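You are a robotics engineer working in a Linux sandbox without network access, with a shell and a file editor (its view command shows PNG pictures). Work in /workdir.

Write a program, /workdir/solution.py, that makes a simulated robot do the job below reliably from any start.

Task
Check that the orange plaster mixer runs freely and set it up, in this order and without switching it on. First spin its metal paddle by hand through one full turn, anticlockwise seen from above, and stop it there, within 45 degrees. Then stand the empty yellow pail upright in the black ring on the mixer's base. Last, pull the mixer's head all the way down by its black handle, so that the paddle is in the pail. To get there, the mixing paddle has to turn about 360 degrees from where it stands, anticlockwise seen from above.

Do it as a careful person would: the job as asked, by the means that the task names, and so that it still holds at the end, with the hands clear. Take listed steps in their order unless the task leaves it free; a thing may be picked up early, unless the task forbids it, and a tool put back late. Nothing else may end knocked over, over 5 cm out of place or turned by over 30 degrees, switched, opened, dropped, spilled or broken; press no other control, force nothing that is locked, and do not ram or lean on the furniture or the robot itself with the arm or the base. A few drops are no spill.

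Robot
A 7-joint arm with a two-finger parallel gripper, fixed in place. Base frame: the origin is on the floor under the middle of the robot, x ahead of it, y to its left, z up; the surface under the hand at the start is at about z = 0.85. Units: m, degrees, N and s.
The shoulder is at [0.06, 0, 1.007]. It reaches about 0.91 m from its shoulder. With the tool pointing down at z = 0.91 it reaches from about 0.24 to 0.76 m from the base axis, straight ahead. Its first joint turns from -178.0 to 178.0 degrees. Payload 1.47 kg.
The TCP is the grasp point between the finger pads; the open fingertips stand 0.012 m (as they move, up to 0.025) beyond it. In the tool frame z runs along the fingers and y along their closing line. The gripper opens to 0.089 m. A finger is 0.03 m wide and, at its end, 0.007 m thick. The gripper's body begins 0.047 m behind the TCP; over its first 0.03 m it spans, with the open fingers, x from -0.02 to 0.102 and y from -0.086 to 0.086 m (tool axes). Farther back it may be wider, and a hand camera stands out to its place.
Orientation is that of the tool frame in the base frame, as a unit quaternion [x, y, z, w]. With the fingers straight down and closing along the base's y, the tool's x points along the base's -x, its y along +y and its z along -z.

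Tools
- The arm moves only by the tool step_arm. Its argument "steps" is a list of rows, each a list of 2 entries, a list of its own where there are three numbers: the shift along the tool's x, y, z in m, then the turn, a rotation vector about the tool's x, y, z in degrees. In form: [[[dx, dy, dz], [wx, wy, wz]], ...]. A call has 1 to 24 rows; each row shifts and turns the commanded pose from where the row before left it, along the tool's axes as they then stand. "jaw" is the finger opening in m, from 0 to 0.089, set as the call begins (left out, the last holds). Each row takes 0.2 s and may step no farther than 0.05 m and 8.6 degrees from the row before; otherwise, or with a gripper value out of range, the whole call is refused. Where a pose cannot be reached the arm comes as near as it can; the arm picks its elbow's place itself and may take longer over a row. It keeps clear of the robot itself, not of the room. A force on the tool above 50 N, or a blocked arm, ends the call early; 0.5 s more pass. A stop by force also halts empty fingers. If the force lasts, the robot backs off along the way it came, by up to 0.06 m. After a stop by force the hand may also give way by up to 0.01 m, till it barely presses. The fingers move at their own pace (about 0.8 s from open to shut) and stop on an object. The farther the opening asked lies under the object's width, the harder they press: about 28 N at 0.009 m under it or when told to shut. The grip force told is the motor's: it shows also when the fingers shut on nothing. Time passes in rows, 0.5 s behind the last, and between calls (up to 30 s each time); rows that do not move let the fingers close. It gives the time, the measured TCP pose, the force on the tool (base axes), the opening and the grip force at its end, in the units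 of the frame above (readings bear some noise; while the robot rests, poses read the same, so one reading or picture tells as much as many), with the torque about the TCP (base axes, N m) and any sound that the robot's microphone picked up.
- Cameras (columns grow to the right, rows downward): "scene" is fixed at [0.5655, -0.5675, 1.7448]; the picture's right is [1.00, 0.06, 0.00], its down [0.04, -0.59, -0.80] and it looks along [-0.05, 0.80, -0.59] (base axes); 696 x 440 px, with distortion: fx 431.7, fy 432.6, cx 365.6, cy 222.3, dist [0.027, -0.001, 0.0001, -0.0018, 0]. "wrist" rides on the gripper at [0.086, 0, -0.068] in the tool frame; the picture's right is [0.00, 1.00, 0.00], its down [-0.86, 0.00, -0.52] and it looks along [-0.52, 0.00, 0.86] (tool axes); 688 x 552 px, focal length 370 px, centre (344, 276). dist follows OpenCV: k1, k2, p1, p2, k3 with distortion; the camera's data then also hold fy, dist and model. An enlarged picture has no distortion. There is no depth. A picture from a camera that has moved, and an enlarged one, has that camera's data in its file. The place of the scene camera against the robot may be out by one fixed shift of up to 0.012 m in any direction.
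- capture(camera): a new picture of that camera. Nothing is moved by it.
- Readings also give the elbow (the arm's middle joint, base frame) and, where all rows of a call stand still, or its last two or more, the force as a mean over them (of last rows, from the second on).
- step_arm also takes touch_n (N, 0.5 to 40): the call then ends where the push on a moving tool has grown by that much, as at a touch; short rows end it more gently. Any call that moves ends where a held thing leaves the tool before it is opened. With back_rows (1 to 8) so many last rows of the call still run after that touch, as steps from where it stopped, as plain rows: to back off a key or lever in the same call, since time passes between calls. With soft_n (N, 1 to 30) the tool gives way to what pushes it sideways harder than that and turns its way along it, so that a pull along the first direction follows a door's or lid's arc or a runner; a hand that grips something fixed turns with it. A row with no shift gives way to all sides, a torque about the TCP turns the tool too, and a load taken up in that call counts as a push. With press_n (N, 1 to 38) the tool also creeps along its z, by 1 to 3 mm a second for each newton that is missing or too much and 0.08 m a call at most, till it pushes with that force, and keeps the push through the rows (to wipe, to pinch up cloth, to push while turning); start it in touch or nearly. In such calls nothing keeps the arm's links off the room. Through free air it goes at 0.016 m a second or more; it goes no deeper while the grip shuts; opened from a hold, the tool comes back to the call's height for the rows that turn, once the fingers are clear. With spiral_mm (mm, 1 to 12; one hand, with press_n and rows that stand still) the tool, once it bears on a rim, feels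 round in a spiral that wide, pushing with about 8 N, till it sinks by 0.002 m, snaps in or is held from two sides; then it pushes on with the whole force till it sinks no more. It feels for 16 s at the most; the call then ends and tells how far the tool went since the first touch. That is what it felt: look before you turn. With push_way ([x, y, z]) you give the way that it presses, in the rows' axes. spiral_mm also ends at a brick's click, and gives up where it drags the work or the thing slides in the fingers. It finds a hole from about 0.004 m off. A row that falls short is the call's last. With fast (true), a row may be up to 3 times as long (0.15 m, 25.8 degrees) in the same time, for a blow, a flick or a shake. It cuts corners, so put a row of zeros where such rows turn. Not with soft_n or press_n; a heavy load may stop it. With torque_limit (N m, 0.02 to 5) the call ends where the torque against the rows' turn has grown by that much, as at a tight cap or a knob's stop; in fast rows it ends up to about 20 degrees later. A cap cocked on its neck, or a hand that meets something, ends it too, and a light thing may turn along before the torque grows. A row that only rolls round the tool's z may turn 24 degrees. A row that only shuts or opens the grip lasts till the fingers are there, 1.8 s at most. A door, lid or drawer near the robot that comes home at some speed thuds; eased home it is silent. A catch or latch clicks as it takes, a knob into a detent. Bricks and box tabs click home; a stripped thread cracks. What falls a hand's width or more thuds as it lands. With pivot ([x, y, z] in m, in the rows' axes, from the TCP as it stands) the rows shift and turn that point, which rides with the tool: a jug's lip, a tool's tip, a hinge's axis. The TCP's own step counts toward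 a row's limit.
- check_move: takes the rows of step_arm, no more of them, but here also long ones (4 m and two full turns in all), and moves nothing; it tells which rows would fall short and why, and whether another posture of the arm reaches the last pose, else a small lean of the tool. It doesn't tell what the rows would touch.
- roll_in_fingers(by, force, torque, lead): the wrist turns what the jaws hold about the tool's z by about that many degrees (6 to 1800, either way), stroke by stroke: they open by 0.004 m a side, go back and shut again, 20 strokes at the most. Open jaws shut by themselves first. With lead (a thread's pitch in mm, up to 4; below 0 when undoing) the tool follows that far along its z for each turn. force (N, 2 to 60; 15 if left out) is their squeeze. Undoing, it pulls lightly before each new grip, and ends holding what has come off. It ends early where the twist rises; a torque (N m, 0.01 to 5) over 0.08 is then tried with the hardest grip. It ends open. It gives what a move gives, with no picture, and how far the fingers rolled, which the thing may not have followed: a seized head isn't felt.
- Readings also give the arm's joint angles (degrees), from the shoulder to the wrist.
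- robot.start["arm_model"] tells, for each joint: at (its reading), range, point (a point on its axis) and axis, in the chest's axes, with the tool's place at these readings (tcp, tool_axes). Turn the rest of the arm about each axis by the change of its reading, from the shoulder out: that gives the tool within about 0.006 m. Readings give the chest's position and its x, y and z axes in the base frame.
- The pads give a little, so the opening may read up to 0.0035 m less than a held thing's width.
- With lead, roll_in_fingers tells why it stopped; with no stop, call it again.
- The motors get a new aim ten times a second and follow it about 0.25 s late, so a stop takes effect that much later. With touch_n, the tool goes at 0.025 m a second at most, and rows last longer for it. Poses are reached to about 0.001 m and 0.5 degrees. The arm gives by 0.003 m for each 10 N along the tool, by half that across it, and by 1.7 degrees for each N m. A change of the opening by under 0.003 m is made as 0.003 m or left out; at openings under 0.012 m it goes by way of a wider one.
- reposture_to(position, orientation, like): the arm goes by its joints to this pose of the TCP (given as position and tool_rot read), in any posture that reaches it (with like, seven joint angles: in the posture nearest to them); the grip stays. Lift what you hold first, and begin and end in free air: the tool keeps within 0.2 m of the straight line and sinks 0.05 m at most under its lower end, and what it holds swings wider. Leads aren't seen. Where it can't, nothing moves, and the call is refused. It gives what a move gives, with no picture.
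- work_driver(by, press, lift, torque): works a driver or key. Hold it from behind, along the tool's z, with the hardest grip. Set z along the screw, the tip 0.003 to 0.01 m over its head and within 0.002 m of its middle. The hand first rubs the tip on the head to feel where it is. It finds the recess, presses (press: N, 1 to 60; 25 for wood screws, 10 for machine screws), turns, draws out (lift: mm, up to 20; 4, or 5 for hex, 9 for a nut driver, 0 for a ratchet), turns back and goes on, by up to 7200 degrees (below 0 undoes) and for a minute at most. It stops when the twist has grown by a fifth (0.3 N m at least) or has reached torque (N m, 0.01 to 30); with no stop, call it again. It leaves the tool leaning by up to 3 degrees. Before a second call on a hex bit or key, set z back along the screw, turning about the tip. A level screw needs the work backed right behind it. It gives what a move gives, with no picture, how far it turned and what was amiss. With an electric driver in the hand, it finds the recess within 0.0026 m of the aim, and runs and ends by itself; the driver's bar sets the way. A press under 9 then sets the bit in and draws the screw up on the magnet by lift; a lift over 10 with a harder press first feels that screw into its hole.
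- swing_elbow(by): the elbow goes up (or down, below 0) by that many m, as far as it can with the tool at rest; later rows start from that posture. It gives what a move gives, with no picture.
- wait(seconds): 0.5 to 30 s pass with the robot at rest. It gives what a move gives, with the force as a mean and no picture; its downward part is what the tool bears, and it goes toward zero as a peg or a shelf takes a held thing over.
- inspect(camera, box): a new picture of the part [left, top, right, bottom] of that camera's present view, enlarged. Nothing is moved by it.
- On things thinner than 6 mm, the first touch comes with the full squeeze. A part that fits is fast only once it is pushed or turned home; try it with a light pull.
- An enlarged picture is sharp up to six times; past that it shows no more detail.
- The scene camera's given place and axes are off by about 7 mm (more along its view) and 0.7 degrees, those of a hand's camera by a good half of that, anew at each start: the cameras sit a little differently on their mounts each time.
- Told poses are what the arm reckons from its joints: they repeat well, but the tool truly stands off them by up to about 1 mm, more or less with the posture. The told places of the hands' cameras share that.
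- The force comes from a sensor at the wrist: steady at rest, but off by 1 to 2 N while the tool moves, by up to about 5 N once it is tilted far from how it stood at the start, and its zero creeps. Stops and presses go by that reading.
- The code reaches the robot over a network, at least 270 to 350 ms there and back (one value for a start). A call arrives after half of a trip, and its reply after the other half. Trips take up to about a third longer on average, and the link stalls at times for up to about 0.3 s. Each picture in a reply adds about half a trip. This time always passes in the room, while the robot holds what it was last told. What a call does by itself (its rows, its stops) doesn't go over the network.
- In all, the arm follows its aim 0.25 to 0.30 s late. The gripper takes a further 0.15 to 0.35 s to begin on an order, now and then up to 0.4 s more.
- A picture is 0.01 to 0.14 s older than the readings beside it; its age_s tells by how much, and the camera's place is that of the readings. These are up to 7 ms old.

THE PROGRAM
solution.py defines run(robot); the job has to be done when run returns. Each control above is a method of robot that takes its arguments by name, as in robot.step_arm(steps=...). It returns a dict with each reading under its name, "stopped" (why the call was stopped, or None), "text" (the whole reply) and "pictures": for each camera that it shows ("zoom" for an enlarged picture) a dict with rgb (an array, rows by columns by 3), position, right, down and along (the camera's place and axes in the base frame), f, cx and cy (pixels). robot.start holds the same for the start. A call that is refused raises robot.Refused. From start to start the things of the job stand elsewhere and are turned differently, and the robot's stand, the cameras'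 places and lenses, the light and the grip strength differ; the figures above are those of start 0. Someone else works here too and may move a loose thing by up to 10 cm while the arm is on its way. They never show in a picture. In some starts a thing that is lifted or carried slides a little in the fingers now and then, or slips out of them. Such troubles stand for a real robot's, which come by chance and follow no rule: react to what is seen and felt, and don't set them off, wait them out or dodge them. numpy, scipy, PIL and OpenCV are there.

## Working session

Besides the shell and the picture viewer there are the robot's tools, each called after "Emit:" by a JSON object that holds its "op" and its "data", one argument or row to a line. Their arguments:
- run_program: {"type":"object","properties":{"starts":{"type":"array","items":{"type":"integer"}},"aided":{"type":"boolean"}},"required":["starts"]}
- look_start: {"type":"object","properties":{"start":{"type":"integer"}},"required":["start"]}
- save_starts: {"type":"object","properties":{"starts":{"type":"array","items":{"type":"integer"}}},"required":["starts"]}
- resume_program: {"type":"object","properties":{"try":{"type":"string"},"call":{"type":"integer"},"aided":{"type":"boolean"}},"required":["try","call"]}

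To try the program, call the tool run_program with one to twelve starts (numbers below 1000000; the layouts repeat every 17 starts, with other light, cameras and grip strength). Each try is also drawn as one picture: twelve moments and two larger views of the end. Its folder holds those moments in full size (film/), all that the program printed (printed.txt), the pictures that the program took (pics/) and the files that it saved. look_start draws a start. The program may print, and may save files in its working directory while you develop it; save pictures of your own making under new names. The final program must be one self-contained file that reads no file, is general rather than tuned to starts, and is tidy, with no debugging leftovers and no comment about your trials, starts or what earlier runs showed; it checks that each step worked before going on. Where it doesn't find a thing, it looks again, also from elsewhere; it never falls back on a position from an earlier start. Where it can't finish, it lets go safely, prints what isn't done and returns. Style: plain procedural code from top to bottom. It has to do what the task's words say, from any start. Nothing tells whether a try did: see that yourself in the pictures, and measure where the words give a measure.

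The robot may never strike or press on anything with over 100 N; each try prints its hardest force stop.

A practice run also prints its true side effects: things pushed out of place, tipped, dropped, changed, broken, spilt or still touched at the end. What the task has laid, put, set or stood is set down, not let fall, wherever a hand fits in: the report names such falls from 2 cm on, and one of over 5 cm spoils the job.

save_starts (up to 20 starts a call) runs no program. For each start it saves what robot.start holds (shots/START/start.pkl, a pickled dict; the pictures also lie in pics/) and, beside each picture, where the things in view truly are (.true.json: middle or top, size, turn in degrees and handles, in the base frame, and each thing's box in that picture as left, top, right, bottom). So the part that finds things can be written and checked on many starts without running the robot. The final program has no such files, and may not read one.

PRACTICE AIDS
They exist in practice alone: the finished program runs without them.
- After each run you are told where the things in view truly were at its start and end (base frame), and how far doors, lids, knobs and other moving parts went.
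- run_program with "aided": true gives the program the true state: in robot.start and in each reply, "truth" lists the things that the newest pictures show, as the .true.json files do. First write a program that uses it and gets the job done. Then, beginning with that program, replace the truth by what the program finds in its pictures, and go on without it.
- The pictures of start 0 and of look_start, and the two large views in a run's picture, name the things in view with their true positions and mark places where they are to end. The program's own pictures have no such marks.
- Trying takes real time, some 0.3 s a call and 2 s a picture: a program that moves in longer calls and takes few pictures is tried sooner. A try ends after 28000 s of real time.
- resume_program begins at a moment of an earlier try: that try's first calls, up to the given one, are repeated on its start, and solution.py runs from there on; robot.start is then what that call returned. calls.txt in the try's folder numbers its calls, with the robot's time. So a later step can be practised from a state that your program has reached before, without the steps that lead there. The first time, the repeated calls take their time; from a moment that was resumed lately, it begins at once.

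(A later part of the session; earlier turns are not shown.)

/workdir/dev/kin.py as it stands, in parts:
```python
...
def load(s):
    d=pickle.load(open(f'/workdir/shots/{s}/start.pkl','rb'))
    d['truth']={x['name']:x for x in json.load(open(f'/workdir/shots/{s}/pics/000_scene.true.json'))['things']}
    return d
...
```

Emit:
{"op": "run_program", "data": {
  "starts": [0,8,15,2,4,11],
  "aided": true
}}

```text
start 0: the program ran to its end; ended at 126 s after 81 calls; force stops 0; side effects: none; picture: runs/006_start0/film.png
truly, at the start (base frame, m): mixing paddle middle [0.72, 0.05, 1.192], turned to 0.0 degrees (shut 0.0, open 360.0); mixing pail middle [0.526, 0.333, 0.925], turned -44.0 degrees; mixer base top [0.72, 0.05, 0.87], turned -90.0 degrees; mixer head middle [0.74, 0.05, 1.38], slid to 0.24 (shut 0.0, open 0.24); mixer switch middle [0.605, -0.055, 0.881], turned to -0.0 degrees (shut 0.0, open 50.0)
truly, at the end (base frame, m): mixing paddle middle [0.72, 0.05, 0.952], turned to 361.6 degrees (shut 0.0, open 360.0); mixing pail middle [0.718, 0.05, 0.945], turned -42.0 degrees; mixer head middle [0.74, 0.05, 1.14], slid to 0.0 (shut 0.0, open 0.24); mixer switch middle [0.605, -0.055, 0.881], turned to -0.0 degrees (shut 0.0, open 50.0)
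truly, parts that move: mixing paddle turns from 0 (shut) to 360 (open) degrees: 0 at the start, 0 to 361.6 on the way, 361.6 at the end; mixer head slides from 0 (shut) to 240 (open) mm: 240 at the start, 0 to 240 on the way, 0 at the end; mixer switch turns from 0 (shut) to 50 (open) degrees: -0 at the start, -0 to -0 on the way, -0 at the end; kitchen scale tare button slides from 0 (shut) to 2 (open) mm: -0 at the start, -0 to -0 on the way, -0 at the end
7, 0.3, 0.5] [-0.07, 0.11, 0.01] 0.0401 0.0
released mixing pail {'centre': [0.718, 0.05, 0.945], 'tilt': 0, 'yaw': -42.0}
t 91.3 err [-0.0004 -0.0003  0.0001] [12.4, -6.8, -9.1, 122.0, 21.5, 27.6, -32.9] el [0.078, -0.004, 1.304] F [1.1, 0.5, 0.7] 0.0401 None []
rest [0.63, 0.0499, 1.0803] [0.9, 0.4, 0.7] [-0.07, 0.16, -0.01] 0.0884 0.1
placed mixing pail {'centre': [0.718, 0.05, 0.945], 'tilt': 0, 'yaw': -42.0}
t 95.1 err [-0.0007 -0.0004 -0.0003] [-5.6, -8.5, 9.0, 133.0, -17.3, 5.6, 20.4] el [0.0691, 0.007, 1.3039] F [0.5, 0.3, 0.6] 0.0884 None []
placed mixing pail {'centre': [0.718, 0.05, 0.945], 'tilt': 0, 'yaw': -42.0}
t 97.5 err [0.0005 0.0006 0.0004] [4.2, -39.3, 3.6, 142.7, -6.3, 32.2, 11.6] el [-0.085, -0.0068, 1.2668] F [0.7, 0.2, 0.9] 0.0884 None []
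repo 100.2 [ 0.0002  0.0003 -0.0002] [1.6, -39.0, 5.1, 115.4, -3.2, 51.7, 97.9] None
t 101.6 err [-0.0004 -0.0006  0.0001] [0.0, -20.6, 5.9, 89.8, -3.7, 59.0, 96.8] el [0.006, 0.0051, 1.3001] F [0.7, 0.5, 0.8] 0.0544 None []
handle mixer head {'centre': [0.74, 0.05, 1.38], 'now': 0.24}
t 104.0 err [ 0.0003  0.0004 -0.0004] [-0.7, -12.9, 6.2, 93.3, -4.2, 47.8, 97.5] el [0.0449, 0.006, 1.3039] F [1.2, -0.1, 0.8] 0.0544 None []
rest [0.6091, 0.0503, 1.3447] [1.1, 0.0, 0.7] [-0.01, 0.18, 0.0] 0.0544 0.2
rest [0.6096, 0.05, 1.3456] [3.3, -0.2, 2.8] [-0.26, 0.28, 0.09] 0.0197 27.9
rest [0.6096, 0.0499, 1.3456] [2.8, -0.6, 3.2] [-0.3, 0.21, 0.21] 0.0197 27.8
t 113.4 err [0.0004 0.0002 0.0083] [-4.8, -16.6, 9.4, 132.3, -8.8, 11.4, 103.0] el [0.027, 0.0111, 1.3031] F [7.5, -3.2, 10.7] 0.0197 None []
rest [0.6094, 0.0502, 1.1333] [7.2, -3.0, 10.4] [-0.6, -0.07, 0.21] 0.0197 28.0
pull mixer head {'centre': [0.74, 0.05, 1.168], 'now': 0.0278}
t 118.6 err [0.0006 0.0002 0.0202] [-7.5, -15.1, 11.6, 135.5, -10.9, 6.6, 105.1] el [0.0351, 0.014, 1.303] F [1.8, 0.3, 1.6] 0.0197 stopped in row 12: the force on the tool changed by as much as was asked; the commanded pose now lies on the row's line, as far along as the tool got []
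rest [0.6096, 0.0502, 1.1052] [1.2, 0.0, 1.2] [-0.26, 0.15, 0.05] 0.0197 27.6
pull mixer head {'centre': [0.74, 0.05, 1.14], 'now': 0.0}
rest [0.6096, 0.0504, 1.105] [0.9, 0.3, 0.6] [-0.04, 0.15, -0.04] 0.0551 0.0
rest [0.6096, 0.0504, 1.1051] [0.8, 0.2, 0.8] [-0.03, 0.17, -0.03] 0.0551 0.0
t 125.2 err [-0.0003 -0.0004 -0.0002] [-1.2, -32.4, 7.2, 140.5, -4.9, 19.0, 100.3] el [-0.0529, 0.0091, 1.2819] F [0.4, -0.2, 0.3] 0.0551 None []
down mixer head {'centre': [0.74, 0.05, 1.14], 'now': 0.0}

start 8: the program ran to its end; ended at 134 s after 81 calls; force stops 0; side effects: none; picture: runs/006_start8/film.png
truly, at the start (base frame, m): mixing paddle middle [0.62, 0.1, 1.192], turned to 0.0 degrees (shut 0.0, open 360.0); mixing pail middle [0.55, 0.401, 0.925], turned 176.0 degrees; mixer base top [0.62, 0.1, 0.87], turned -90.0 degrees; mixer head middle [0.64, 0.1, 1.38], slid to 0.24 (shut 0.0, open 0.24); mixer switch middle [0.505, -0.005, 0.881], turned to -0.0 degrees (shut 0.0, open 50.0)
truly, at the end (base frame, m): mixing paddle middle [0.62, 0.1, 0.955], turned to 362.1 degrees (shut 0.0, open 360.0); mixing pail middle [0.615, 0.098, 0.952], turned -180.0 degrees; mixer head middle [0.64, 0.1, 1.144], slid to 0.0037 (shut 0.0, open 0.24); mixer switch middle [0.505, -0.005, 0.881], turned to -0.0 degrees (shut 0.0, open 50.0)
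truly, parts that move: mixing paddle turns from 0 (shut) to 360 (open) degrees: 0 at the start, 0 to 362.2 on the way, 362.1 at the end; mixer head slides from 0 (shut) to 240 (open) mm: 240 at the start, 3.7 to 240 on the way, 3.7 at the end; mixer switch turns from 0 (shut) to 50 (open) degrees: -0 at the start, -0 to -0 on the way, -0 at the end; kitchen scale tare button slides from 0 (shut) to 2 (open) mm: -0 at the start, -0 to -0 on the way, -0 at the end
xing pail {'centre': [0.618, 0.102, 0.951], 'tilt': 5, 'yaw': -180.0}
t 98.8 err [-0.0003 -0.0005 -0.0002] [22.6, -26.1, -11.2, 140.4, 2.2, 25.5, -10.8] el [-0.0122, -0.041, 1.2931] F [0.1, 0.0, 0.0] 0.0396 None []
rest [0.5298, 0.1, 1.0801] [0.4, 0.1, 0.3] [-0.05, 0.05, -0.05] 0.0884 0.0
placed mixing pail {'centre': [0.618, 0.102, 0.951], 'tilt': 5, 'yaw': -180.0}
t 102.7 err [-0.0001 -0.0005 -0.0006] [-5.0, -28.3, 16.8, 149.0, -13.5, 9.3, 26.0] el [-0.0328, 0.0231, 1.2891] F [0.7, 0.0, 0.1] 0.0884 None []
placed mixing pail {'centre': [0.618, 0.102, 0.951], 'tilt': 5, 'yaw': -180.0}
t 105.2 err [0.0002 0.0003 0.0003] [9.6, -59.6, 10.8, 151.2, -5.6, 44.7, 21.0] el [-0.1651, -0.0279, 1.2001] F [0.3, 0.0, 0.3] 0.0884 None []
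repo 108.1 [-0.0004 -0.0002  0.0004] [14.8, -52.1, 7.4, 120.1, -13.0, 63.0, 112.7] None
t 109.6 err [ 0.0011 -0.0001 -0.0007] [12.4, -33.9, 6.1, 98.3, -12.4, 66.0, 109.0] el [-0.0591, -0.02, 1.2789] F [-0.2, -0.2, 0.9] 0.0544 None []
handle mixer head {'centre': [0.64, 0.1, 1.38], 'now': 0.24}
t 112.2 err [-0.0008 -0.0003  0.0003] [11.0, -28.8, 4.8, 105.8, -13.3, 53.1, 109.3] el [-0.034, -0.014, 1.2892] F [-0.2, 0.0, 0.1] 0.0548 None []
rest [0.5081, 0.1, 1.3454] [0.0, 0.0, 0.0] [-0.03, 0.0, -0.05] 0.0544 0.1
rest [0.5086, 0.1001, 1.346] [2.0, -0.1, 2.3] [-0.21, 0.12, 0.08] 0.0196 23.6
rest [0.5086, 0.1001, 1.3459] [4.0, 0.4, 2.9] [-0.23, -0.19, -0.02] 0.0196 24.3
t 121.9 err [-0.0004  0.0002  0.0073] [5.9, -35.7, 7.3, 145.9, -21.7, 19.0, 120.8] el [-0.0689, -0.0071, 1.275] F [-0.8, -3.9, 11.2] 0.0196 None []
rest [0.5086, 0.1002, 1.1323] [-0.8, -3.6, 11.0] [-0.46, 0.01, 0.11] 0.0196 23.8
pull mixer head {'centre': [0.64, 0.1, 1.167], 'now': 0.0267}
t 127.0 err [-0.0004  0.0004  0.0243] [3.2, -35.1, 9.2, 149.4, -22.7, 13.9, 122.2] el [-0.0661, 0.0009, 1.2759] F [-2.4, -1.7, 1.3] 0.0196 stopped in row 10: the force on the tool changed by as much as was asked; the commanded pose now lies on the row's line, as far along as the tool got []
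rest [0.5086, 0.1004, 1.1092] [-2.1, -2.7, 1.4] [-0.09, 0.16, 0.47] 0.0196 23.8
pull mixer head {'centre': [0.64, 0.1, 1.144], 'now': 0.0037}
rest [0.5087, 0.1004, 1.1093] [0.0, -0.3, 0.2] [-0.01, 0.02, -0.03] 0.0551 0.0
rest [0.5087, 0.1004, 1.1093] [-0.1, -0.3, 0.2] [-0.01, 0.02, -0.03] 0.0551 0.1
t 133.7 err [ 0.0003  0.0006 -0.0008] [11.2, -52.2, 7.0, 150.1, -16.6, 31.6, 117.7] el [-0.137, -0.032, 1.2279] F [0.3, -0.1, 0.6] 0.0551 None []
down mixer head {'centre': [0.64, 0.1, 1.144], 'now': 0.0037}

start 15: the program ran to its end; ended at 126 s after 81 calls; force stops 0; side effects: none; picture: runs/006_start15/film.png
truly, at the start (base frame, m): mixing paddle middle [0.474, 0.544, 1.192], turned to 0.0 degrees (shut 0.0, open 360.0); mixing pail middle [0.127, 0.647, 0.925], turned 73.0 degrees; mixer base top [0.474, 0.544, 0.87], turned -45.0 degrees; mixer head middle [0.488, 0.558, 1.38], slid to 0.24 (shut 0.0, open 0.24)
truly, at the end (base frame, m): mixing paddle middle [0.474, 0.544, 0.958], turned to 362.3 degrees (shut 0.0, open 360.0); mixing pail middle [0.471, 0.545, 0.951], turned 77.0 degrees; mixer head middle [0.488, 0.558, 1.146], slid to 0.006 (shut 0.0, open 0.24); mixer switch middle [0.467, 0.389, 0.881], turned to -0.0 degrees (shut 0.0, open 50.0)
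truly, parts that move: mixing paddle turns from 0 (shut) to 360 (open) degrees: 0 at the start, 0 to 362.4 on the way, 362.3 at the end; mixer head slides from 0 (shut) to 240 (open) mm: 240 at the start, 5.9 to 240 on the way, 6 at the end; mixer switch turns from 0 (shut) to 50 (open) degrees: -0 at the start, -0 to -0 on the way, -0 at the end; kitchen scale tare button slides from 0 (shut) to 2 (open) mm: -0 at the start, -0 to -0 on the way, -0 at the end
0.0402 0.0
released mixing pail {'centre': [0.471, 0.545, 0.951], 'tilt': 5, 'yaw': 77.0}
t 91.7 err [ 0.     -0.0003 -0.0006] [23.2, -3.1, 29.1, 118.2, 21.1, 26.6, -27.9] el [0.077, 0.0352, 1.3018] F [-0.2, -1.2, 2.4] 0.0402 None []
rest [0.4097, 0.4805, 1.08] [0.1, -0.9, 2.6] [-0.1, 0.12, 0.05] 0.0889 0.0
placed mixing pail {'centre': [0.471, 0.545, 0.951], 'tilt': 5, 'yaw': 77.0}
t 95.7 err [ 0.0003 -0.0003  0.0002] [9.9, -5.5, 42.1, 127.6, -22.5, 7.6, 29.6] el [0.0639, 0.0359, 1.3021] F [0.0, -1.9, 3.1] 0.0889 None []
placed mixing pail {'centre': [0.471, 0.545, 0.951], 'tilt': 5, 'yaw': 77.0}
t 97.9 err [-0.0009  0.0008  0.0003] [34.2, -36.6, 21.6, 139.2, 7.9, 30.7, 7.3] el [-0.063, -0.06, 1.271] F [0.3, -1.5, 2.5] 0.0889 None []
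repo 100.9 [-0.0002  0.0002 -0.0003] [51.0, -34.2, 7.4, 112.1, -9.2, 51.4, 106.7] None
t 102.5 err [0.0003 0.0001 0.0001] [48.6, -15.8, 8.6, 85.2, -9.4, 59.8, 104.1] el [0.035, -0.017, 1.3028] F [-0.2, -1.3, 2.9] 0.055 None []
handle mixer head {'centre': [0.488, 0.558, 1.38], 'now': 0.24}
t 104.8 err [-0.0004  0.001   0.0008] [47.4, -8.4, 8.6, 88.6, -10.2, 48.4, 104.4] el [0.0599, 0.0119, 1.304] F [0.0, -1.7, 3.4] 0.055 None []
rest [0.395, 0.4666, 1.3453] [-0.1, -2.0, 3.3] [-0.07, 0.28, 0.15] 0.055 0.0
rest [0.3952, 0.4668, 1.3457] [0.8, -0.7, 4.1] [-0.22, 0.14, 0.02] 0.0195 28.2
rest [0.3952, 0.4668, 1.3457] [2.1, 0.2, 5.9] [-0.37, 0.35, 0.42] 0.0195 27.7
t 114.0 err [-0.0003  0.0013  0.0088] [43.2, -12.0, 10.1, 127.1, -22.9, 13.0, 118.5] el [0.0461, 0.0, 1.3038] F [4.8, 2.6, 13.7] 0.0195 None []
rest [0.3952, 0.4668, 1.1337] [4.4, 2.9, 13.8] [-0.27, 0.12, 0.35] 0.0195 27.9
pull mixer head {'centre': [0.488, 0.558, 1.168], 'now': 0.0282}
t 118.9 err [-0.0003  0.0014  0.0262] [39.9, -10.9, 12.7, 129.3, -27.1, 9.4, 122.7] el [0.049, 0.0058, 1.3038] F [1.5, -1.0, 4.9] 0.0195 stopped in row 11: the force on the tool changed by as much as was asked; the commanded pose now lies on the row's line, as far along as the tool got []
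rest [0.3953, 0.4669, 1.1112] [0.2, -1.7, 4.1] [-0.22, 0.1, 0.0] 0.0195 27.2
pull mixer head {'centre': [0.488, 0.558, 1.146], 'now': 0.006}
rest [0.3952, 0.4669, 1.1112] [-0.4, -1.9, 3.3] [-0.08, 0.26, 0.13] 0.0554 0.0
rest [0.3953, 0.4669, 1.1112] [-0.3, -1.7, 3.2] [-0.09, 0.26, 0.11] 0.0554 0.0
t 125.5 err [ 0.0003  0.0002 -0.0003] [47.9, -27.3, 7.9, 135.4, -16.5, 19.9, 113.9] el [-0.0039, -0.06, 1.2908] F [-0.2, -2.1, 3.2] 0.0554 None []
down mixer head {'centre': [0.488, 0.558, 1.146], 'now': 0.006}

start 2: the program ran to its end; ended at 130 s after 81 calls; force stops 0; side effects: none; picture: runs/006_start2/film.png
truly, at the start (base frame, m): mixing paddle middle [0.438, 0.438, 1.192], turned to 0.0 degrees (shut 0.0, open 360.0); mixing pail middle [0.116, 0.445, 0.925], turned 106.0 degrees; mixer base top [0.438, 0.438, 0.87], turned -45.0 degrees; mixer head middle [0.452, 0.452, 1.38], slid to 0.24 (shut 0.0, open 0.24); mixer switch middle [0.431, 0.283, 0.881], turned to -0.0 degrees (shut 0.0, open 50.0)
truly, at the end (base frame, m): mixing paddle middle [0.438, 0.438, 0.952], turned to 360.2 degrees (shut 0.0, open 360.0); mixing pail middle [0.438, 0.437, 0.945], turned 108.0 degrees; mixer base top [0.438, 0.438, 0.87], turned -45.0 degrees; mixer head middle [0.452, 0.452, 1.14], slid to 0.0 (shut 0.0, open 0.24); mixer switch middle [0.431, 0.283, 0.881], turned to -0.0 degrees (shut 0.0, open 50.0)
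truly, parts that move: mixing paddle turns from 0 (shut) to 360 (open) degrees: 0 at the start, 0 to 360.2 on the way, 360.2 at the end; mixer head slides from 0 (shut) to 240 (open) mm: 240 at the start, 0 to 240 on the way, 0 at the end; mixer switch turns from 0 (shut) to 50 (open) degrees: -0 at the start, -0 to -0 on the way, -0 at the end; kitchen scale tare button slides from 0 (shut) to 2 (open) mm: -0 at the start, -0 to -0 on the way, -0 at the end
03 0.1
released mixing pail {'centre': [0.438, 0.437, 0.945], 'tilt': 0, 'yaw': 108.0}
t 94.1 err [-0.0002  0.0005 -0.0009] [63.6, -23.8, -15.0, 137.5, 10.4, 27.7, -24.7] el [0.0401, -0.071, 1.2962] F [0.1, -0.1, 0.0] 0.0403 None []
rest [0.3746, 0.375, 1.0802] [0.2, -0.1, 0.0] [0.0, 0.01, 0.02] 0.0888 0.0
placed mixing pail {'centre': [0.438, 0.437, 0.945], 'tilt': 0, 'yaw': 108.0}
t 98.1 err [ 0.0001 -0.0001 -0.0008] [40.0, -25.6, 10.2, 148.8, -2.1, 6.4, 8.5] el [-0.0069, -0.0439, 1.2939] F [0.0, -0.2, 0.3] 0.0888 None []
placed mixing pail {'centre': [0.438, 0.437, 0.945], 'tilt': 0, 'yaw': 108.0}
t 100.4 err [-0.0004 -0.0006  0.0008] [47.4, -59.5, 5.8, 152.2, -0.7, 42.2, 7.7] el [-0.097, -0.1631, 1.2009] F [0.1, -0.4, 0.2] 0.0888 None []
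repo 103.2 [-0.0003  0.0002  0.0002] [49.9, -52.6, 3.5, 121.1, -4.3, 60.1, 98.4] None
t 104.8 err [ 0.0006 -0.0007  0.0002] [47.7, -34.4, 3.7, 99.5, -3.8, 63.0, 97.1] el [-0.0249, -0.0879, 1.278] F [0.0, -0.6, 0.1] 0.0548 None []
handle mixer head {'centre': [0.452, 0.452, 1.38], 'now': 0.24}
t 107.2 err [-0.0001  0.0001  0.    ] [48.2, -28.2, 2.8, 106.3, -5.0, 50.0, 98.0] el [-0.004, -0.067, 1.29] F [0.2, -0.5, 0.4] 0.0548 None []
rest [0.3593, 0.3596, 1.3447] [0.3, -0.3, 0.0] [0.04, 0.01, 0.06] 0.0548 0.0
rest [0.3594, 0.3602, 1.3458] [2.7, 1.7, 2.4] [-0.18, 0.01, 0.23] 0.0196 26.1
rest [0.3594, 0.3602, 1.3457] [2.9, 2.4, 2.3] [-0.01, -0.32, 0.15] 0.0196 25.9
t 116.8 err [-0.0001  0.0006  0.0083] [45.0, -34.2, 5.3, 145.9, -6.8, 15.7, 101.3] el [-0.0291, -0.0819, 1.279] F [7.0, 4.3, 10.4] 0.0196 None []
rest [0.3594, 0.3601, 1.1333] [6.9, 4.2, 10.2] [-0.21, -0.28, 0.23] 0.0196 25.8
pull mixer head {'centre': [0.452, 0.452, 1.167], 'now': 0.0276}
t 122.2 err [0.0002 0.0007 0.0207] [44.0, -33.0, 6.1, 150.2, -6.3, 9.5, 101.0] el [-0.0269, -0.076, 1.2811] F [0.4, 0.3, 1.0] 0.0196 stopped in row 12: the force on the tool changed by as much as was asked; the commanded pose now lies on the row's line, as far along as the tool got []
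rest [0.3597, 0.3602, 1.1056] [0.1, 0.3, 0.5] [-0.14, -0.22, -0.24] 0.0196 25.6
pull mixer head {'centre': [0.452, 0.452, 1.14], 'now': 0.0}
rest [0.3597, 0.3602, 1.1056] [0.2, -0.3, 0.3] [0.01, 0.03, 0.05] 0.0551 0.0
rest [0.3597, 0.3602, 1.1056] [0.3, -0.3, 0.2] [0.02, 0.03, 0.06] 0.0551 0.0
t 129.0 err [-0.0008 -0.0005 -0.0001] [47.4, -52.0, 4.6, 151.8, -3.9, 26.9, 99.0] el [-0.0773, -0.1432, 1.229] F [0.3, -0.3, 0.0] 0.0551 None []
down mixer head {'centre': [0.452, 0.452, 1.14], 'now': 0.0}

start 4: the program crashed; ended at 15 s after 9 calls; force stops 0; side effects: none; picture: runs/006_start4/film.png
truly, at the start (base frame, m): mixing paddle middle [0.403, 0.474, 1.192], turned to 0.0 degrees (shut 0.0, open 360.0); mixing pail middle [0.098, 0.538, 0.925], turned -103.0 degrees; mixer base top [0.403, 0.474, 0.87], turned -45.0 degrees; mixer head middle [0.417, 0.488, 1.38], slid to 0.24 (shut 0.0, open 0.24)
truly, at the end (base frame, m): mixing paddle middle [0.403, 0.474, 1.192], turned to 0.0 degrees (shut 0.0, open 360.0); mixing pail middle [0.098, 0.538, 0.925], turned -103.0 degrees; mixer base top [0.403, 0.474, 0.87], turned -45.0 degrees; mixer head middle [0.417, 0.488, 1.38], slid to 0.24 (shut 0.0, open 0.24); mixer switch middle [0.396, 0.318, 0.881], turned to -0.0 degrees (shut 0.0, open 50.0); measuring jug middle [0.262, 0.728, 0.922], turned 155.0 degrees
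truly, parts that move: mixing paddle turns from 0 (shut) to 360 (open) degrees: 0 at the start, 0 to 0 on the way, 0 at the end; mixer head slides from 0 (shut) to 240 (open) mm: 240 at the start, 240 to 240 on the way, 240 at the end; mixer switch turns from 0 (shut) to 50 (open) degrees: -0 at the start, -0 to -0 on the way, -0 at the end
t 1.0 err [ 0. -0.  0.] [52.3, -38.1, -26.5, 99.5, -17.5, 114.5, -156.5] el [-0.009, -0.1278, 1.267] F [0.0, 0.0, 0.1] 0.089 None []
repo 5.7 [-0.0002 -0.0001  0.    ] [56.9, -51.5, 5.9, 151.7, -12.6, 36.7, 24.5] None
home mixing pail {'centre': [0.098, 0.538, 0.925], 'tilt': 0, 'yaw': -103.0}
t 8.1 err [ 0.0003  0.0002 -0.0007] [16.3, -26.6, 55.4, 132.7, -29.2, 39.7, 78.1] el [-0.0531, 0.0121, 1.2821] F [-0.2, 0.2, 0.2] 0.089 None []
left mixing pail {'centre': [0.098, 0.538, 0.925], 'tilt': 0, 'yaw': -103.0}
t 11.6 err [-0.0001  0.0005  0.0004] [99.6, -18.1, -43.3, 130.6, 13.1, 34.4, -44.6] el [0.105, -0.048, 1.297] F [-0.3, -1.0, 0.8] 0.089 None []
place0 mixing pail {'centre': [0.098, 0.538, 0.925], 'tilt': 0, 'yaw': -103.0}
t 14.3 err [-0.0007 -0.0009 -0.0011] [56.4, -44.3, 3.1, 155.4, -11.1, 24.7, 18.3] el [-0.0351, -0.1379, 1.2529] F [-0.4, -0.5, 0.3] 0.089 None []
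Traceback (most recent call last):
  File "solution.py", line 96, in run
    repo(at(-0.16, -0.035, 1.155), T(20, 5)); see("low", "mixing paddle")
    ~~~~^^^^^^^^^^^^^^^^^^^^^^^^^^^^^^^^^^^^
  File "solution.py", line 85, in repo
    S["r"] = r = robot.reposture_to(position=p.tolist(), orientation=Rot.from_matrix(R).as_quat().tolist(), like=like)
                 ~~~~~~~~~~~~~~~~~~^^^^^^^^^^^^^^^^^^^^^^^^^^^^^^^^^^^^^^^^^^^^^^^^^^^^^^^^^^^^^^^^^^^^^^^^^^^^^^^^^^^
Refused: it found no way there; nothing moved

start 11: the program ran to its end; ended at 81 s after 51 calls; force stops 0; side effects: none; picture: runs/006_start11/film.png
truly, at the start (base frame, m): mixing paddle middle [0.62, 0.0, 1.192], turned to 0.0 degrees (shut 0.0, open 360.0); mixing pail middle [0.502, 0.25, 0.925], turned -122.0 degrees; mixer base top [0.62, 0.0, 0.87], turned -90.0 degrees; mixer head middle [0.64, 0.0, 1.38], slid to 0.24 (shut 0.0, open 0.24); mixer switch middle [0.505, -0.105, 0.881], turned to -0.0 degrees (shut 0.0, open 50.0)
truly, at the end (base frame, m): mixing paddle middle [0.62, 0.0, 1.192], turned to 361.7 degrees (shut 0.0, open 360.0); mixing pail middle [0.595, 0.317, 0.925], turned -121.0 degrees; mixer base top [0.62, 0.0, 0.87], turned -90.0 degrees; mixer head middle [0.64, 0.0, 1.38], slid to 0.24 (shut 0.0, open 0.24); mixer switch middle [0.505, -0.105, 0.881], turned to -0.0 degrees (shut 0.0, open 50.0); measuring jug middle [0.782, 0.28, 0.922], turned 110.0 degrees
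truly, parts that move: mixing paddle turns from 0 (shut) to 360 (open) degrees: 0 at the start, 0 to 361.7 on the way, 361.7 at the end; mixer head slides from 0 (shut) to 240 (open) mm: 240 at the start, 240 to 240 on the way, 240 at the end; mixer switch turns from 0 (shut) to 50 (open) degrees: -0 at the start, -0 to -0 on the way, -0 at the end; kitchen scale tare button slides from 0 (shut) to 2 (open) mm: -0 at the start, -0 to -0 on the way, -0 at the end
-69.3, -52.9, 168.8, -24.2, -10.0, -25.3] el [-0.135, -0.181, 1.1399] F [-1.0, 0.3, 0.8] 0.0889 None []
repo 51.1 [-0.0001 -0.0001  0.0003] [0.1, -59.9, 0.0, 155.9, -0.2, 38.9, 0.2] None
home2 mixing pail {'centre': [0.502, 0.25, 0.925], 'tilt': 0, 'yaw': -122.0}
t 54.5 err [-0.0003 -0.0006  0.0003] [27.2, -27.8, -2.2, 133.7, 10.1, 43.4, -20.7] el [-0.0189, -0.0429, 1.2911] F [-0.5, 0.4, 0.3] 0.0889 None []
above mixing pail {'centre': [0.502, 0.25, 0.925], 'tilt': 0, 'yaw': -122.0}
t 57.0 err [ 0.0001  0.0004 -0.0001] [27.3, -27.3, -2.4, 133.2, 10.4, 43.8, -20.7] el [-0.0169, -0.0419, 1.291] F [-0.4, 0.4, 0.0] 0.0889 None []
above mixing pail {'centre': [0.502, 0.25, 0.925], 'tilt': 0, 'yaw': -122.0}
t 59.1 err [ 0.0009  0.0008 -0.0002] [28.6, -19.7, 9.7, 138.9, 5.8, 25.1, -12.2] el [0.0121, -0.0159, 1.2999] F [-0.5, 0.3, 0.2] 0.0601 None []
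hover mixing pail {'centre': [0.546, 0.315, 0.925], 'tilt': 0, 'yaw': -122.0}
t 61.8 err [0.0002 0.0002 0.0397] [28.6, -18.4, 10.0, 141.3, 5.8, 21.4, -12.2] el [0.0171, -0.0131, 1.301] F [-1.2, 0.1, 1.5] 0.0601 stopped in row 2: the force on the tool changed by as much as was asked; the commanded pose now lies on the row's line, as far along as the tool got []
rest [0.4461, 0.3064, 1.0229] [-1.2, 0.1, 1.1] [-0.09, -0.07, -0.06] 0.0601 0.5
rest [0.4464, 0.3062, 1.0226] [-0.6, 0.5, 0.2] [-0.07, -0.05, -0.04] 0.0 22.5
rest [0.4464, 0.3062, 1.0227] [-0.6, 0.6, 0.2] [-0.08, -0.06, -0.04] 0.0 21.8
gripped mixing pail {'centre': [0.544, 0.321, 0.925], 'tilt': 0, 'yaw': -127.0}
t 68.8 err [-0.0005  0.0005 -0.0001] [28.8, -16.3, 10.1, 143.4, 6.2, 17.6, -12.3] el [0.0268, -0.008, 1.3029] F [-0.8, 0.4, 0.2] 0.0 None []
rest [0.4453, 0.3065, 0.9982] [-0.7, 0.4, 0.3] [-0.06, -0.05, -0.04] 0.0 22.7
held mixing pail {'centre': [0.549, 0.321, 0.925], 'tilt': 0, 'yaw': -127.0}
t 72.8 err [ 0.0004  0.0001 -0.0006] [28.8, -12.5, 4.8, 135.1, 8.8, 22.2, -19.9] el [0.0471, -0.002, 1.3041] F [-0.6, 0.4, 0.2] 0.0 None []
rest [0.4942, 0.2915, 1.0276] [-0.5, 0.6, 0.3] [-0.07, -0.03, -0.03] 0.0 22.0
held mixing pail {'centre': [0.595, 0.317, 0.925], 'tilt': 0, 'yaw': -121.0}
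t 78.2 err [-0.     -0.0003  0.0009] [27.1, -14.0, -25.0, 131.9, 26.2, 34.2, -63.7] el [0.0481, -0.0311, 1.3032] F [-0.5, 0.7, 0.2] 0.0 None []
rest [0.5637, 0.0561, 1.029] [-0.6, 0.6, 0.4] [-0.09, -0.03, -0.05] 0.0 22.6
held mixing pail {'centre': [0.595, 0.317, 0.925], 'tilt': 0, 'yaw': -121.0}
lost mixing pail {'centre': [0.595, 0.317, 0.925], 'tilt': 0, 'yaw': -121.0}
```

```bash
cd /workdir; for s in 0 8 15 2; do echo == $s; grep -E "^paddle" runs/006_start$s/printed.txt | sed 's/.*now.://' | tr '\n' ' '; echo; grep -E "^t " runs/006_start$s/printed.txt | sed -n '5,13p' | sed 's/.*F \[/[/; s/\] .*/]/' | tr '\n' ' '; echo;  sed -n '/^hover/,/^released/p' runs/006_start$s/printed.txt | grep -v "^t " | sed 's/mixing pail//' | cut -c1-130; done; ls runs/006_start0
```

```text
== 0
 0.0}  68.5}  164.7}  246.8}  343.5}  361.6} 
[2.2, 0.1, 0.7] [1.8, -0.6, 0.6] [2.2, 0.4, 0.1] [2.0, 0.0, 0.7] [2.4, 0.1, 0.3] [2.4, 0.4, 0.1] [2.0, -0.1, 0.6] [1.8, 0.3, 0.7] [2.2, 0.1, 1.0] 
hover  {'centre': [0.526, 0.333, 0.925], 'tilt': 0, 'yaw': -44.0}
rest [0.4697, 0.3897, 0.9824] [1.2, 0.2, 0.7] [-0.06, 0.2, 0.05] 0.0598 0.1
rest [0.4697, 0.3897, 0.9823] [1.5, -0.2, 0.6] [-0.06, 0.26, 0.07] 0.0095 27.7
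rest [0.4697, 0.3897, 0.9823] [1.5, -0.2, 0.7] [-0.05, 0.26, 0.07] 0.0095 27.7
gripped  {'centre': [0.527, 0.338, 0.926], 'tilt': 1, 'yaw': -41.0}
rest [0.4697, 0.3888, 0.998] [1.2, 0.0, -1.0] [0.05, 0.26, 0.06] 0.0095 28.1
held  {'centre': [0.527, 0.337, 0.943], 'tilt': 1, 'yaw': -41.0}
rest [0.5936, 0.3409, 1.0292] [1.1, 0.2, -0.9] [0.02, 0.26, 0.04] 0.0095 27.8
held  {'centre': [0.651, 0.288, 0.974], 'tilt': 2, 'yaw': -42.0}
rest [0.6643, 0.1066, 1.0274] [1.2, 0.0, -0.7] [0.03, 0.28, 0.06] 0.0095 27.6
held  {'centre': [0.722, 0.055, 0.972], 'tilt': 1, 'yaw': -41.0}
held  {'centre': [0.72, 0.05, 0.973], 'tilt': 1, 'yaw': -41.0}
rest [0.6615, 0.1016, 1.0022] [0.5, 0.2, 0.7] [0.01, 0.21, 0.01] 0.0099 28.2
held  {'centre': [0.718, 0.05, 0.946], 'tilt': 1, 'yaw': -42.0}
rest [0.6614, 0.1015, 1.0022] [0.7, 0.3, 0.5] [-0.08, 0.11, 0.01] 0.0401 0.1
rest [0.6615, 0.1015, 1.0022] [0.7, 0.3, 0.5] [-0.07, 0.11, 0.01] 0.0401 0.0
released  {'centre': [0.718, 0.05, 0.945], 'tilt': 0, 'yaw': -42.0}
== 8
 0.0}  68.4}  164.8}  247.5}  345.5}  362.2} 
[0.2, 0.3, 0.2] [-0.2, 0.2, 0.1] [0.1, 0.3, 0.2] [0.2, 0.0, 0.2] [0.2, 0.3, 0.3] [0.1, -0.1, 0.3] [0.0, 0.2, 0.2] [-0.1, 0.4, 0.4] [0.3, 0.3, 0.1] 
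hover  {'centre': [0.55, 0.401, 0.925], 'tilt': 0, 'yaw': 176.0}
rest [0.494, 0.4568, 0.9829] [0.1, 0.0, 0.1] [-0.04, -0.02, -0.04] 0.0599 0.0
rest [0.4939, 0.4569, 0.9827] [0.2, -0.4, 0.1] [0.02, 0.07, -0.02] 0.0085 23.6
rest [0.494, 0.4569, 0.9827] [0.1, -0.3, 0.1] [0.03, 0.08, -0.03] 0.0085 24.7
gripped  {'centre': [0.552, 0.405, 0.927], 'tilt': 1, 'yaw': 180.0}
rest [0.4933, 0.4568, 0.9979] [0.2, -0.2, -1.4] [0.06, 0.08, -0.03] 0.0085 24.0
held  {'centre': [0.552, 0.405, 0.942], 'tilt': 2, 'yaw': 179.0}
rest [0.4937, 0.3915, 1.0285] [0.5, -0.2, -1.0] [0.05, 0.15, -0.02] 0.0085 23.9
held  {'centre': [0.552, 0.339, 0.973], 'tilt': 1, 'yaw': 179.0}
rest [0.5647, 0.1577, 1.0283] [-0.1, -0.1, -1.3] [0.04, 0.05, -0.05] 0.0085 24.4
held  {'centre': [0.623, 0.107, 0.972], 'tilt': 1, 'yaw': 180.0}
held  {'centre': [0.619, 0.097, 0.972], 'tilt': 1, 'yaw': 179.0}
rest [0.5609, 0.1497, 1.0105] [-0.5, 2.0, 1.4] [-0.02, 0.05, -0.05] 0.0085 23.3
held  {'centre': [0.62, 0.098, 0.956], 'tilt': 2, 'yaw': 180.0}
rest [0.5607, 0.149, 1.0099] [0.1, 0.1, 0.4] [-0.07, 0.01, -0.05] 0.0396 0.0
rest [0.5607, 0.149, 1.0099] [0.0, 0.0, 0.4] [-0.06, 0.0, -0.06] 0.0396 0.1
released  {'centre': [0.618, 0.102, 0.951], 'tilt': 5, 'yaw': -180.0}
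== 15
 0.0}  67.3}  163.5}  247.0}  343.7}  362.4} 
[-0.6, -3.4, 5.0] [-0.5, -3.3, 4.7] [-0.9, -3.2, 5.3] [-1.3, -3.4, 5.2] [-0.3, -3.2, 5.1] [-0.4, -3.6, 5.2] [-0.5, -3.6, 5.1] [-0.8, -3.5, 5.1] [-0.9, -3.1, 5.5] 
hover  {'centre': [0.127, 0.647, 0.925], 'tilt': 0, 'yaw': 73.0}
rest [0.0471, 0.6471, 0.9834] [-0.2, -0.2, 1.7] [-0.09, -0.01, 0.0] 0.0601 0.0
rest [0.0474, 0.6471, 0.9832] [0.1, -0.5, 1.9] [-0.1, 0.03, 0.0] 0.0097 27.8
rest [0.0474, 0.6471, 0.9832] [0.1, -0.3, 1.9] [-0.1, 0.03, -0.01] 0.0097 28.5
gripped  {'centre': [0.125, 0.651, 0.926], 'tilt': 1, 'yaw': 76.0}
rest [0.047, 0.6472, 0.9974] [-0.1, -0.6, 0.3] [-0.07, 0.13, 0.01] 0.0097 28.3
held  {'centre': [0.125, 0.651, 0.941], 'tilt': 1, 'yaw': 76.0}
rest [0.1797, 0.6606, 1.0286] [-0.2, -0.7, 0.1] [-0.03, 0.11, 0.0] 0.0097 27.6
held  {'centre': [0.257, 0.665, 0.972], 'tilt': 2, 'yaw': 76.0}
rest [0.3943, 0.5447, 1.0279] [-0.3, -0.3, 0.2] [-0.09, 0.1, -0.01] 0.0097 27.9
held  {'centre': [0.471, 0.549, 0.971], 'tilt': 1, 'yaw': 76.0}
held  {'centre': [0.475, 0.543, 0.972], 'tilt': 1, 'yaw': 76.0}
rest [0.3973, 0.5398, 1.0111] [-0.7, 0.7, 1.7] [0.04, 0.07, 0.13] 0.0097 28.2
held  {'centre': [0.475, 0.544, 0.956], 'tilt': 2, 'yaw': 76.0}
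rest [0.3979, 0.5389, 1.0106] [-0.2, -0.6, 1.9] [-0.07, 0.0, 0.0] 0.0402 0.0
rest [0.3978, 0.5389, 1.0107] [-0.2, -0.5, 1.8] [-0.08, 0.0, 0.0] 0.0402 0.0
released  {'centre': [0.471, 0.545, 0.951], 'tilt': 5, 'yaw': 77.0}
== 2
 0.0}  67.6}  163.6}  245.9}  342.5}  360.2} 
[-0.1, -0.2, 0.0] [0.1, -0.1, -0.3] [0.1, 0.0, -0.4] [0.0, -0.2, -0.5] [-0.4, 0.3, -0.1] [0.2, -0.1, -0.3] [0.0, 0.0, -0.4] [0.3, -0.5, 0.0] [0.5, 0.1, -0.5] 
hover  {'centre': [0.116, 0.445, 0.925], 'tilt': 0, 'yaw': 106.0}
rest [0.0369, 0.4445, 0.9831] [0.3, 0.0, -0.3] [0.02, 0.02, 0.03] 0.0596 0.1
rest [0.0368, 0.4445, 0.9829] [0.4, -0.4, -0.2] [0.02, 0.08, 0.02] 0.01 25.5
rest [0.0368, 0.4444, 0.9829] [0.2, -0.2, 0.3] [0.01, 0.07, 0.01] 0.01 25.9
gripped  {'centre': [0.115, 0.448, 0.927], 'tilt': 1, 'yaw': 108.0}
rest [0.0368, 0.4453, 0.9976] [0.3, -0.3, -1.7] [0.04, 0.15, 0.04] 0.01 25.7
held  {'centre': [0.115, 0.449, 0.941], 'tilt': 1, 'yaw': 108.0}
rest [0.142, 0.5552, 1.0278] [0.3, 0.0, -1.5] [0.0, 0.15, 0.03] 0.01 25.4
held  {'centre': [0.22, 0.559, 0.972], 'tilt': 1, 'yaw': 108.0}
rest [0.3591, 0.4397, 1.0294] [-0.1, -0.3, -1.7] [0.05, 0.1, 0.0] 0.01 25.9
held  {'centre': [0.437, 0.443, 0.974], 'tilt': 1, 'yaw': 108.0}
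held  {'centre': [0.437, 0.437, 0.972], 'tilt': 1, 'yaw': 108.0}
rest [0.3599, 0.4327, 1.0028] [0.0, -0.3, 0.3] [0.0, 0.13, 0.02] 0.01 25.8
held  {'centre': [0.438, 0.437, 0.947], 'tilt': 2, 'yaw': 108.0}
rest [0.3599, 0.4327, 1.0028] [0.2, -0.1, 0.0] [0.01, 0.02, 0.03] 0.0403 0.1
rest [0.3599, 0.4327, 1.0028] [0.2, -0.3, 0.0] [0.04, 0.02, 0.03] 0.0403 0.1
released  {'centre': [0.438, 0.437, 0.945], 'tilt': 0, 'yaw': 108.0}
calls.txt
film
film.png
log.pkl
pics
printed.txt
solution.py
```

```bash
cd /workdir/dev; cat > vis.py <<'EOF'
import numpy as np, cv2, pickle, glob
from scipy.optimize import least_squares
from scipy.spatial.transform import Rotation as Rot
UP=np.array([0.,0.,1.])
def mounted(pic, mount):
    axes=np.column_stack([pic["right"],pic["down"],pic["along"]])
    return dict(pic, position=pic["position"]+axes@mount[:3], axes=axes@Rot.from_rotvec(mount[3:6]).as_matrix())
def project(view, points):
    local=(points-view["position"])@view["axes"]
    x,y=np.moveaxis(local[...,:2]/np.maximum(local[...,2:],0.01),-1,0)
    if "dist" in view:
        k1,k2,p1,p2,k3=view["dist"]; r2=np.minimum(x*x+y*y,2.0); g=1+r2*(k1+r2*(k2+r2*k3))
        x,y=x*g+2*p1*x*y+p2*(r2+2*x*x),y*g+2*p2*x*y+p1*(r2+2*y*y)
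    return np.stack([view["f"]*x+view["cx"],view.get("fy",view["f"])*y+view["cy"]],-1)
def sample(image,px):
    flat=px.reshape(-1,2); h,w=image.shape[:2]
    from scipy.ndimage import map_coordinates
    return map_coordinates(image,[flat[:,1],flat[:,0]],order=1,cval=np.nan).reshape(px.shape[:-1])
def normals(view,points,tangents):
    px=project(view,points); d=project(view,points+1e-4*tangents)-px
    d/=np.linalg.norm(d,axis=-1,keepdims=True)+1e-12
    return px,np.stack([-d[...,1],d[...,0]],-1)
def find_edges(image,px,normal,reach,least):
    steps=np.arange(-reach-1.5,reach+1.6,0.5)
    profile=sample(image,px[:,None]+steps[:,None]*normal[:,None])
    rise=np.nan_to_num(profile[:,4:]-profile[:,:-4])
    best=rise[:,1:-1].argmax(1)+1; i=np.arange(len(px))
    a,b,c=rise[i,best-1],rise[i,best],rise[i,best+1]
    shift=steps[best+2]+0.25*np.clip((c-a)/np.maximum(2*b-a-c,1e-6),-1,1)
    return px+shift[:,None]*normal,(b>least)&(b>=a)&(b>=c)&np.isfinite(profile).all(1)
A=np.radians(np.arange(0,360,3.0)); E=np.stack([np.cos(A),np.sin(A),0*A],1); TAN=np.cross(UP,E)
def ring_outline(c,eye,Ri,Ro,H):
    out=(eye-c)@E.T
    outer=c+Ro*E+np.outer(out<Ro,UP)*H
    inner=c+Ri*E+np.outer(out>Ri,UP)*H
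    return np.vstack([outer,inner]),np.vstack([TAN,-TAN])
def logs(pat='../runs/006*'):
    out={}
    for d in sorted(glob.glob(pat)):
        try: out[d.split('/')[-1]]=pickle.load(open(d+'/log.pkl','rb'))
        except FileNotFoundError: pass
    return out
def tr(e,name):
    return next((t for t in e['truth'] if t['name']==name),None)
EOF
cat > cal.py <<'EOF'
from vis import *
np.set_printoptions(precision=2,suppress=True,linewidth=170)
def fit(pics,c0,dims,free_dims,fixc,zs=0.01):
    ims=[cv2.GaussianBlur(p['rgb'][...,0].astype(np.float32),(0,0),0.8) for p in pics]
    x=np.r_[c0,np.zeros(6),dims]
    sig=np.r_[[1e-4,1e-4,1e-4] if fixc else [1,1,zs],[0.005]*3,[0.007]*3,[0.01 if free_dims else 1e-6]*3]; x0=x.copy()
    for reach in (14,8,4,2.5,2):
        obs=[]
        for p,im in zip(pics,ims):
            v=mounted(p,x[3:9]); P,T=ring_outline(x[:3],v['position'],*x[9:]); px,n=normals(v,P,T)
            q,ok=find_edges(im,px,n,reach,15); obs.append((q,n,ok))
        def res(x):
            r=[]
            for p,(q,n,ok) in zip(pics,obs):
                v=mounted(p,x[3:9]); P,T=ring_outline(x[:3],v['position'],*x[9:])
                r.append(((project(v,P)-q)*n).sum(1)[ok]/4)
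            return np.concatenate(r+[(x-x0)/sig*0.3])
        s=least_squares(res,x,loss='soft_l1',f_scale=0.25,x_scale=sig.clip(0,0.01)); x=s.x
    return x,np.sqrt(np.mean(s.fun[:-12]**2))*4,[o[2].sum() for o in obs]
if __name__=='__main__':
  for k,L in logs().items():
    c=np.array(tr(L[0],'mixer base')['top']); print(k,end=' ')
    pics=[e['pic'] for e in L if e['label'] in('start','home','left','place0','low')]
    x,rms,n=fit(pics,c,[0.075,0.090,0.014],True,False)
    print('c',(x[:3]-c)*1e3,'t',x[3:6]*1e3,'r',np.degrees(x[6:9]),'dims',x[9:]*1e3,round(rms,2),n)
EOF
python3 cal.py
```

```text
006_start0 c [ 1.16 -0.27  0.21] t [-1.21 -5.57 10.45] r [-0.26 -0.27 -0.45] dims [75.43 89.41 11.09] 0.33 [np.int64(240), np.int64(240), np.int64(226), np.int64(214), np.int64(238)]
006_start11 c [0.96 0.2  0.05] t [0.95 2.01 0.88] r [-0.2   0.07 -0.22] dims [75.53 89.55 11.16] 0.31 [np.int64(240), np.int64(240), np.int64(223), np.int64(213), np.int64(240)]
006_start15 c [-0.41  0.7  -0.12] t [ 0.53 -2.25  3.87] r [0.02 0.46 0.53] dims [75.57 89.72 11.57] 0.3 [np.int64(0), np.int64(240), np.int64(234), np.int64(215), np.int64(240)]
006_start2 c [ 0.44  0.41 -0.43] t [-1.1   1.55  2.41] r [-0.41  0.21 -0.13] dims [75.62 89.6  11.36] 0.31 [np.int64(222), np.int64(240), np.int64(219), np.int64(208), np.int64(237)]
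006_start4 c [ 0.   -0.18  0.02] t [ 0.94  7.08 -9.87] r [-0.12  0.03  0.53] dims [75.27 89.06 11.31] 0.31 [np.int64(64), np.int64(235), np.int64(208), np.int64(170)]
006_start8 c [ 0.58 -0.84 -0.58] t [ 2.6   3.04 -5.63] r [-0.37 -0.61  0.33] dims [75.93 90.12 11.61] 0.34 [np.int64(240), np.int64(238), np.int64(221), np.int64(210), np.int64(240)]
```

```bash
cd /workdir/dev; cat > cal2.py <<'EOF'
from cal import *
for k,L in logs().items():
    c=np.array(tr(L[0],'mixer base')['top'])
    for labs in [('start','home','left','place0','low'),('home','left','place0','low'),('home','left','place0'),('home',)]:
      for zs in (0.01,):
        pics=[e['pic'] for e in L if e['label'] in labs]
        x,rms,n=fit(pics,c+[0.005,-0.004,0],[0.0755,0.0895,0.0115],False,False,zs)
        print(k,len(labs),'c',(x[:3]-c)*1e3,'t',x[3:6]*1e3,'r',np.degrees(x[6:9]),round(rms,2))
EOF
python3 cal2.py
python3 -c "
from vis import *
from PIL import Image
L=logs()
ims=[]
for k,lab,i in [('006_start0','above',0),('006_start0','hover',0),('006_start0','held',3),('006_start11','hover',0),('006_start15','held',3),('006_start2','held',3),('006_start15','placed',0),('006_start2','placed',0),('006_start2','placed',1),('006_start2','place0',0),('006_start2','handle',0),('006_start2','down',0)]:
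    ims.append([e for e in L[k] if e['label']==lab][i]['pic']['rgb'])
Image.fromarray(np.vstack([np.hstack(ims[i:i+4]) for i in (0,4,8)])).resize((2064,1242),Image.LANCZOS).save('../pics/a.png')
"
```

```text
006_start0 5 c [ 1.28 -0.3  -0.18] t [-1.2  -5.62 10.33] r [-0.26 -0.27 -0.46] 0.35
006_start0 4 c [ 1.24 -0.41 -0.79] t [-1.25 -6.17 10.78] r [-0.39 -0.25 -0.44] 0.34
006_start0 3 c [1.18 0.82 5.6 ] t [-1.78 -7.34  4.23] r [-0.37 -0.34 -0.46] 0.34
006_start0 1 c [-7.61 -3.54  6.07] t [-0.    0.3   1.24] r [-0.49 -0.09  0.02] 0.26
006_start11 5 c [ 0.9   0.21 -0.07] t [0.95 2.03 0.93] r [-0.2   0.07 -0.21] 0.32
006_start11 4 c [ 0.87  0.14 -0.58] t [0.9  1.59 1.27] r [-0.31  0.08 -0.2 ] 0.32
006_start11 3 c [ 0.98 -0.34 -2.83] t [1.42 1.68 3.37] r [-0.35  0.05 -0.12] 0.33
006_start11 1 c [1.4  0.74 0.4 ] t [-0.    0.02  0.1 ] r [-0.42  0.07 -0.02] 0.24
006_start15 5 c [-0.6   0.65  0.28] t [ 0.62 -2.13  4.02] r [0.04 0.43 0.54] 0.31
006_start15 4 c [-0.6   0.65  0.28] t [ 0.62 -2.13  4.02] r [0.04 0.43 0.54] 0.31
006_start15 3 c [-0.57  0.69 -0.04] t [ 0.51 -2.    4.36] r [0.06 0.46 0.49] 0.33
006_start15 1 c [-5.3   0.38  2.71] t [-0.    0.15  0.63] r [-0.02  0.22 -0.05] 0.23
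006_start2 5 c [ 0.33  0.32 -0.23] t [-1.17  1.66  2.5 ] r [-0.39  0.22 -0.12] 0.31
006_start2 4 c [ 0.26  0.45 -0.36] t [-0.68  1.47  2.58] r [-0.42  0.12 -0.14] 0.32
006_start2 3 c [ 0.49  0.21 -1.41] t [-0.25  1.48  3.53] r [-0.45  0.08 -0.03] 0.33
006_start2 1 c [ 0.58 -0.13  1.14] t [0.   0.07 0.28] r [-0.6   0.08 -0.02] 0.26
006_start4 5 c [0.06 0.07 3.02] t [  1.57   5.46 -14.51] r [-0.26 -0.15  0.79] 0.33
006_start4 4 c [ 0.24 -0.05  1.45] t [  0.97   6.12 -12.77] r [-0.21 -0.    0.67] 0.33
006_start4 3 c [ 0.24 -0.05  1.45] t [  0.97   6.12 -12.77] r [-0.21 -0.    0.67] 0.33
006_start4 1 c [ 4.47  8.19 -8.67] t [-0.   -0.37 -1.55] r [-0.28 -0.08  0.02] 0.29
006_start8 5 c [-0.13 -0.67  0.58] t [ 2.49  3.32 -4.86] r [-0.34 -0.6   0.41] 0.39
006_start8 4 c [ 0.07 -0.06  1.19] t [ 3.61  3.61 -5.31] r [-0.23 -0.87  0.31] 0.31
006_start8 3 c [ 0.2  -0.19 -0.05] t [ 3.61  3.76 -4.17] r [-0.23 -0.84  0.25] 0.3
006_start8 1 c [ 5.03  3.86 -2.69] t [ 0.   -0.15 -0.63] r [-0.22 -0.85  0.08] 0.25
```

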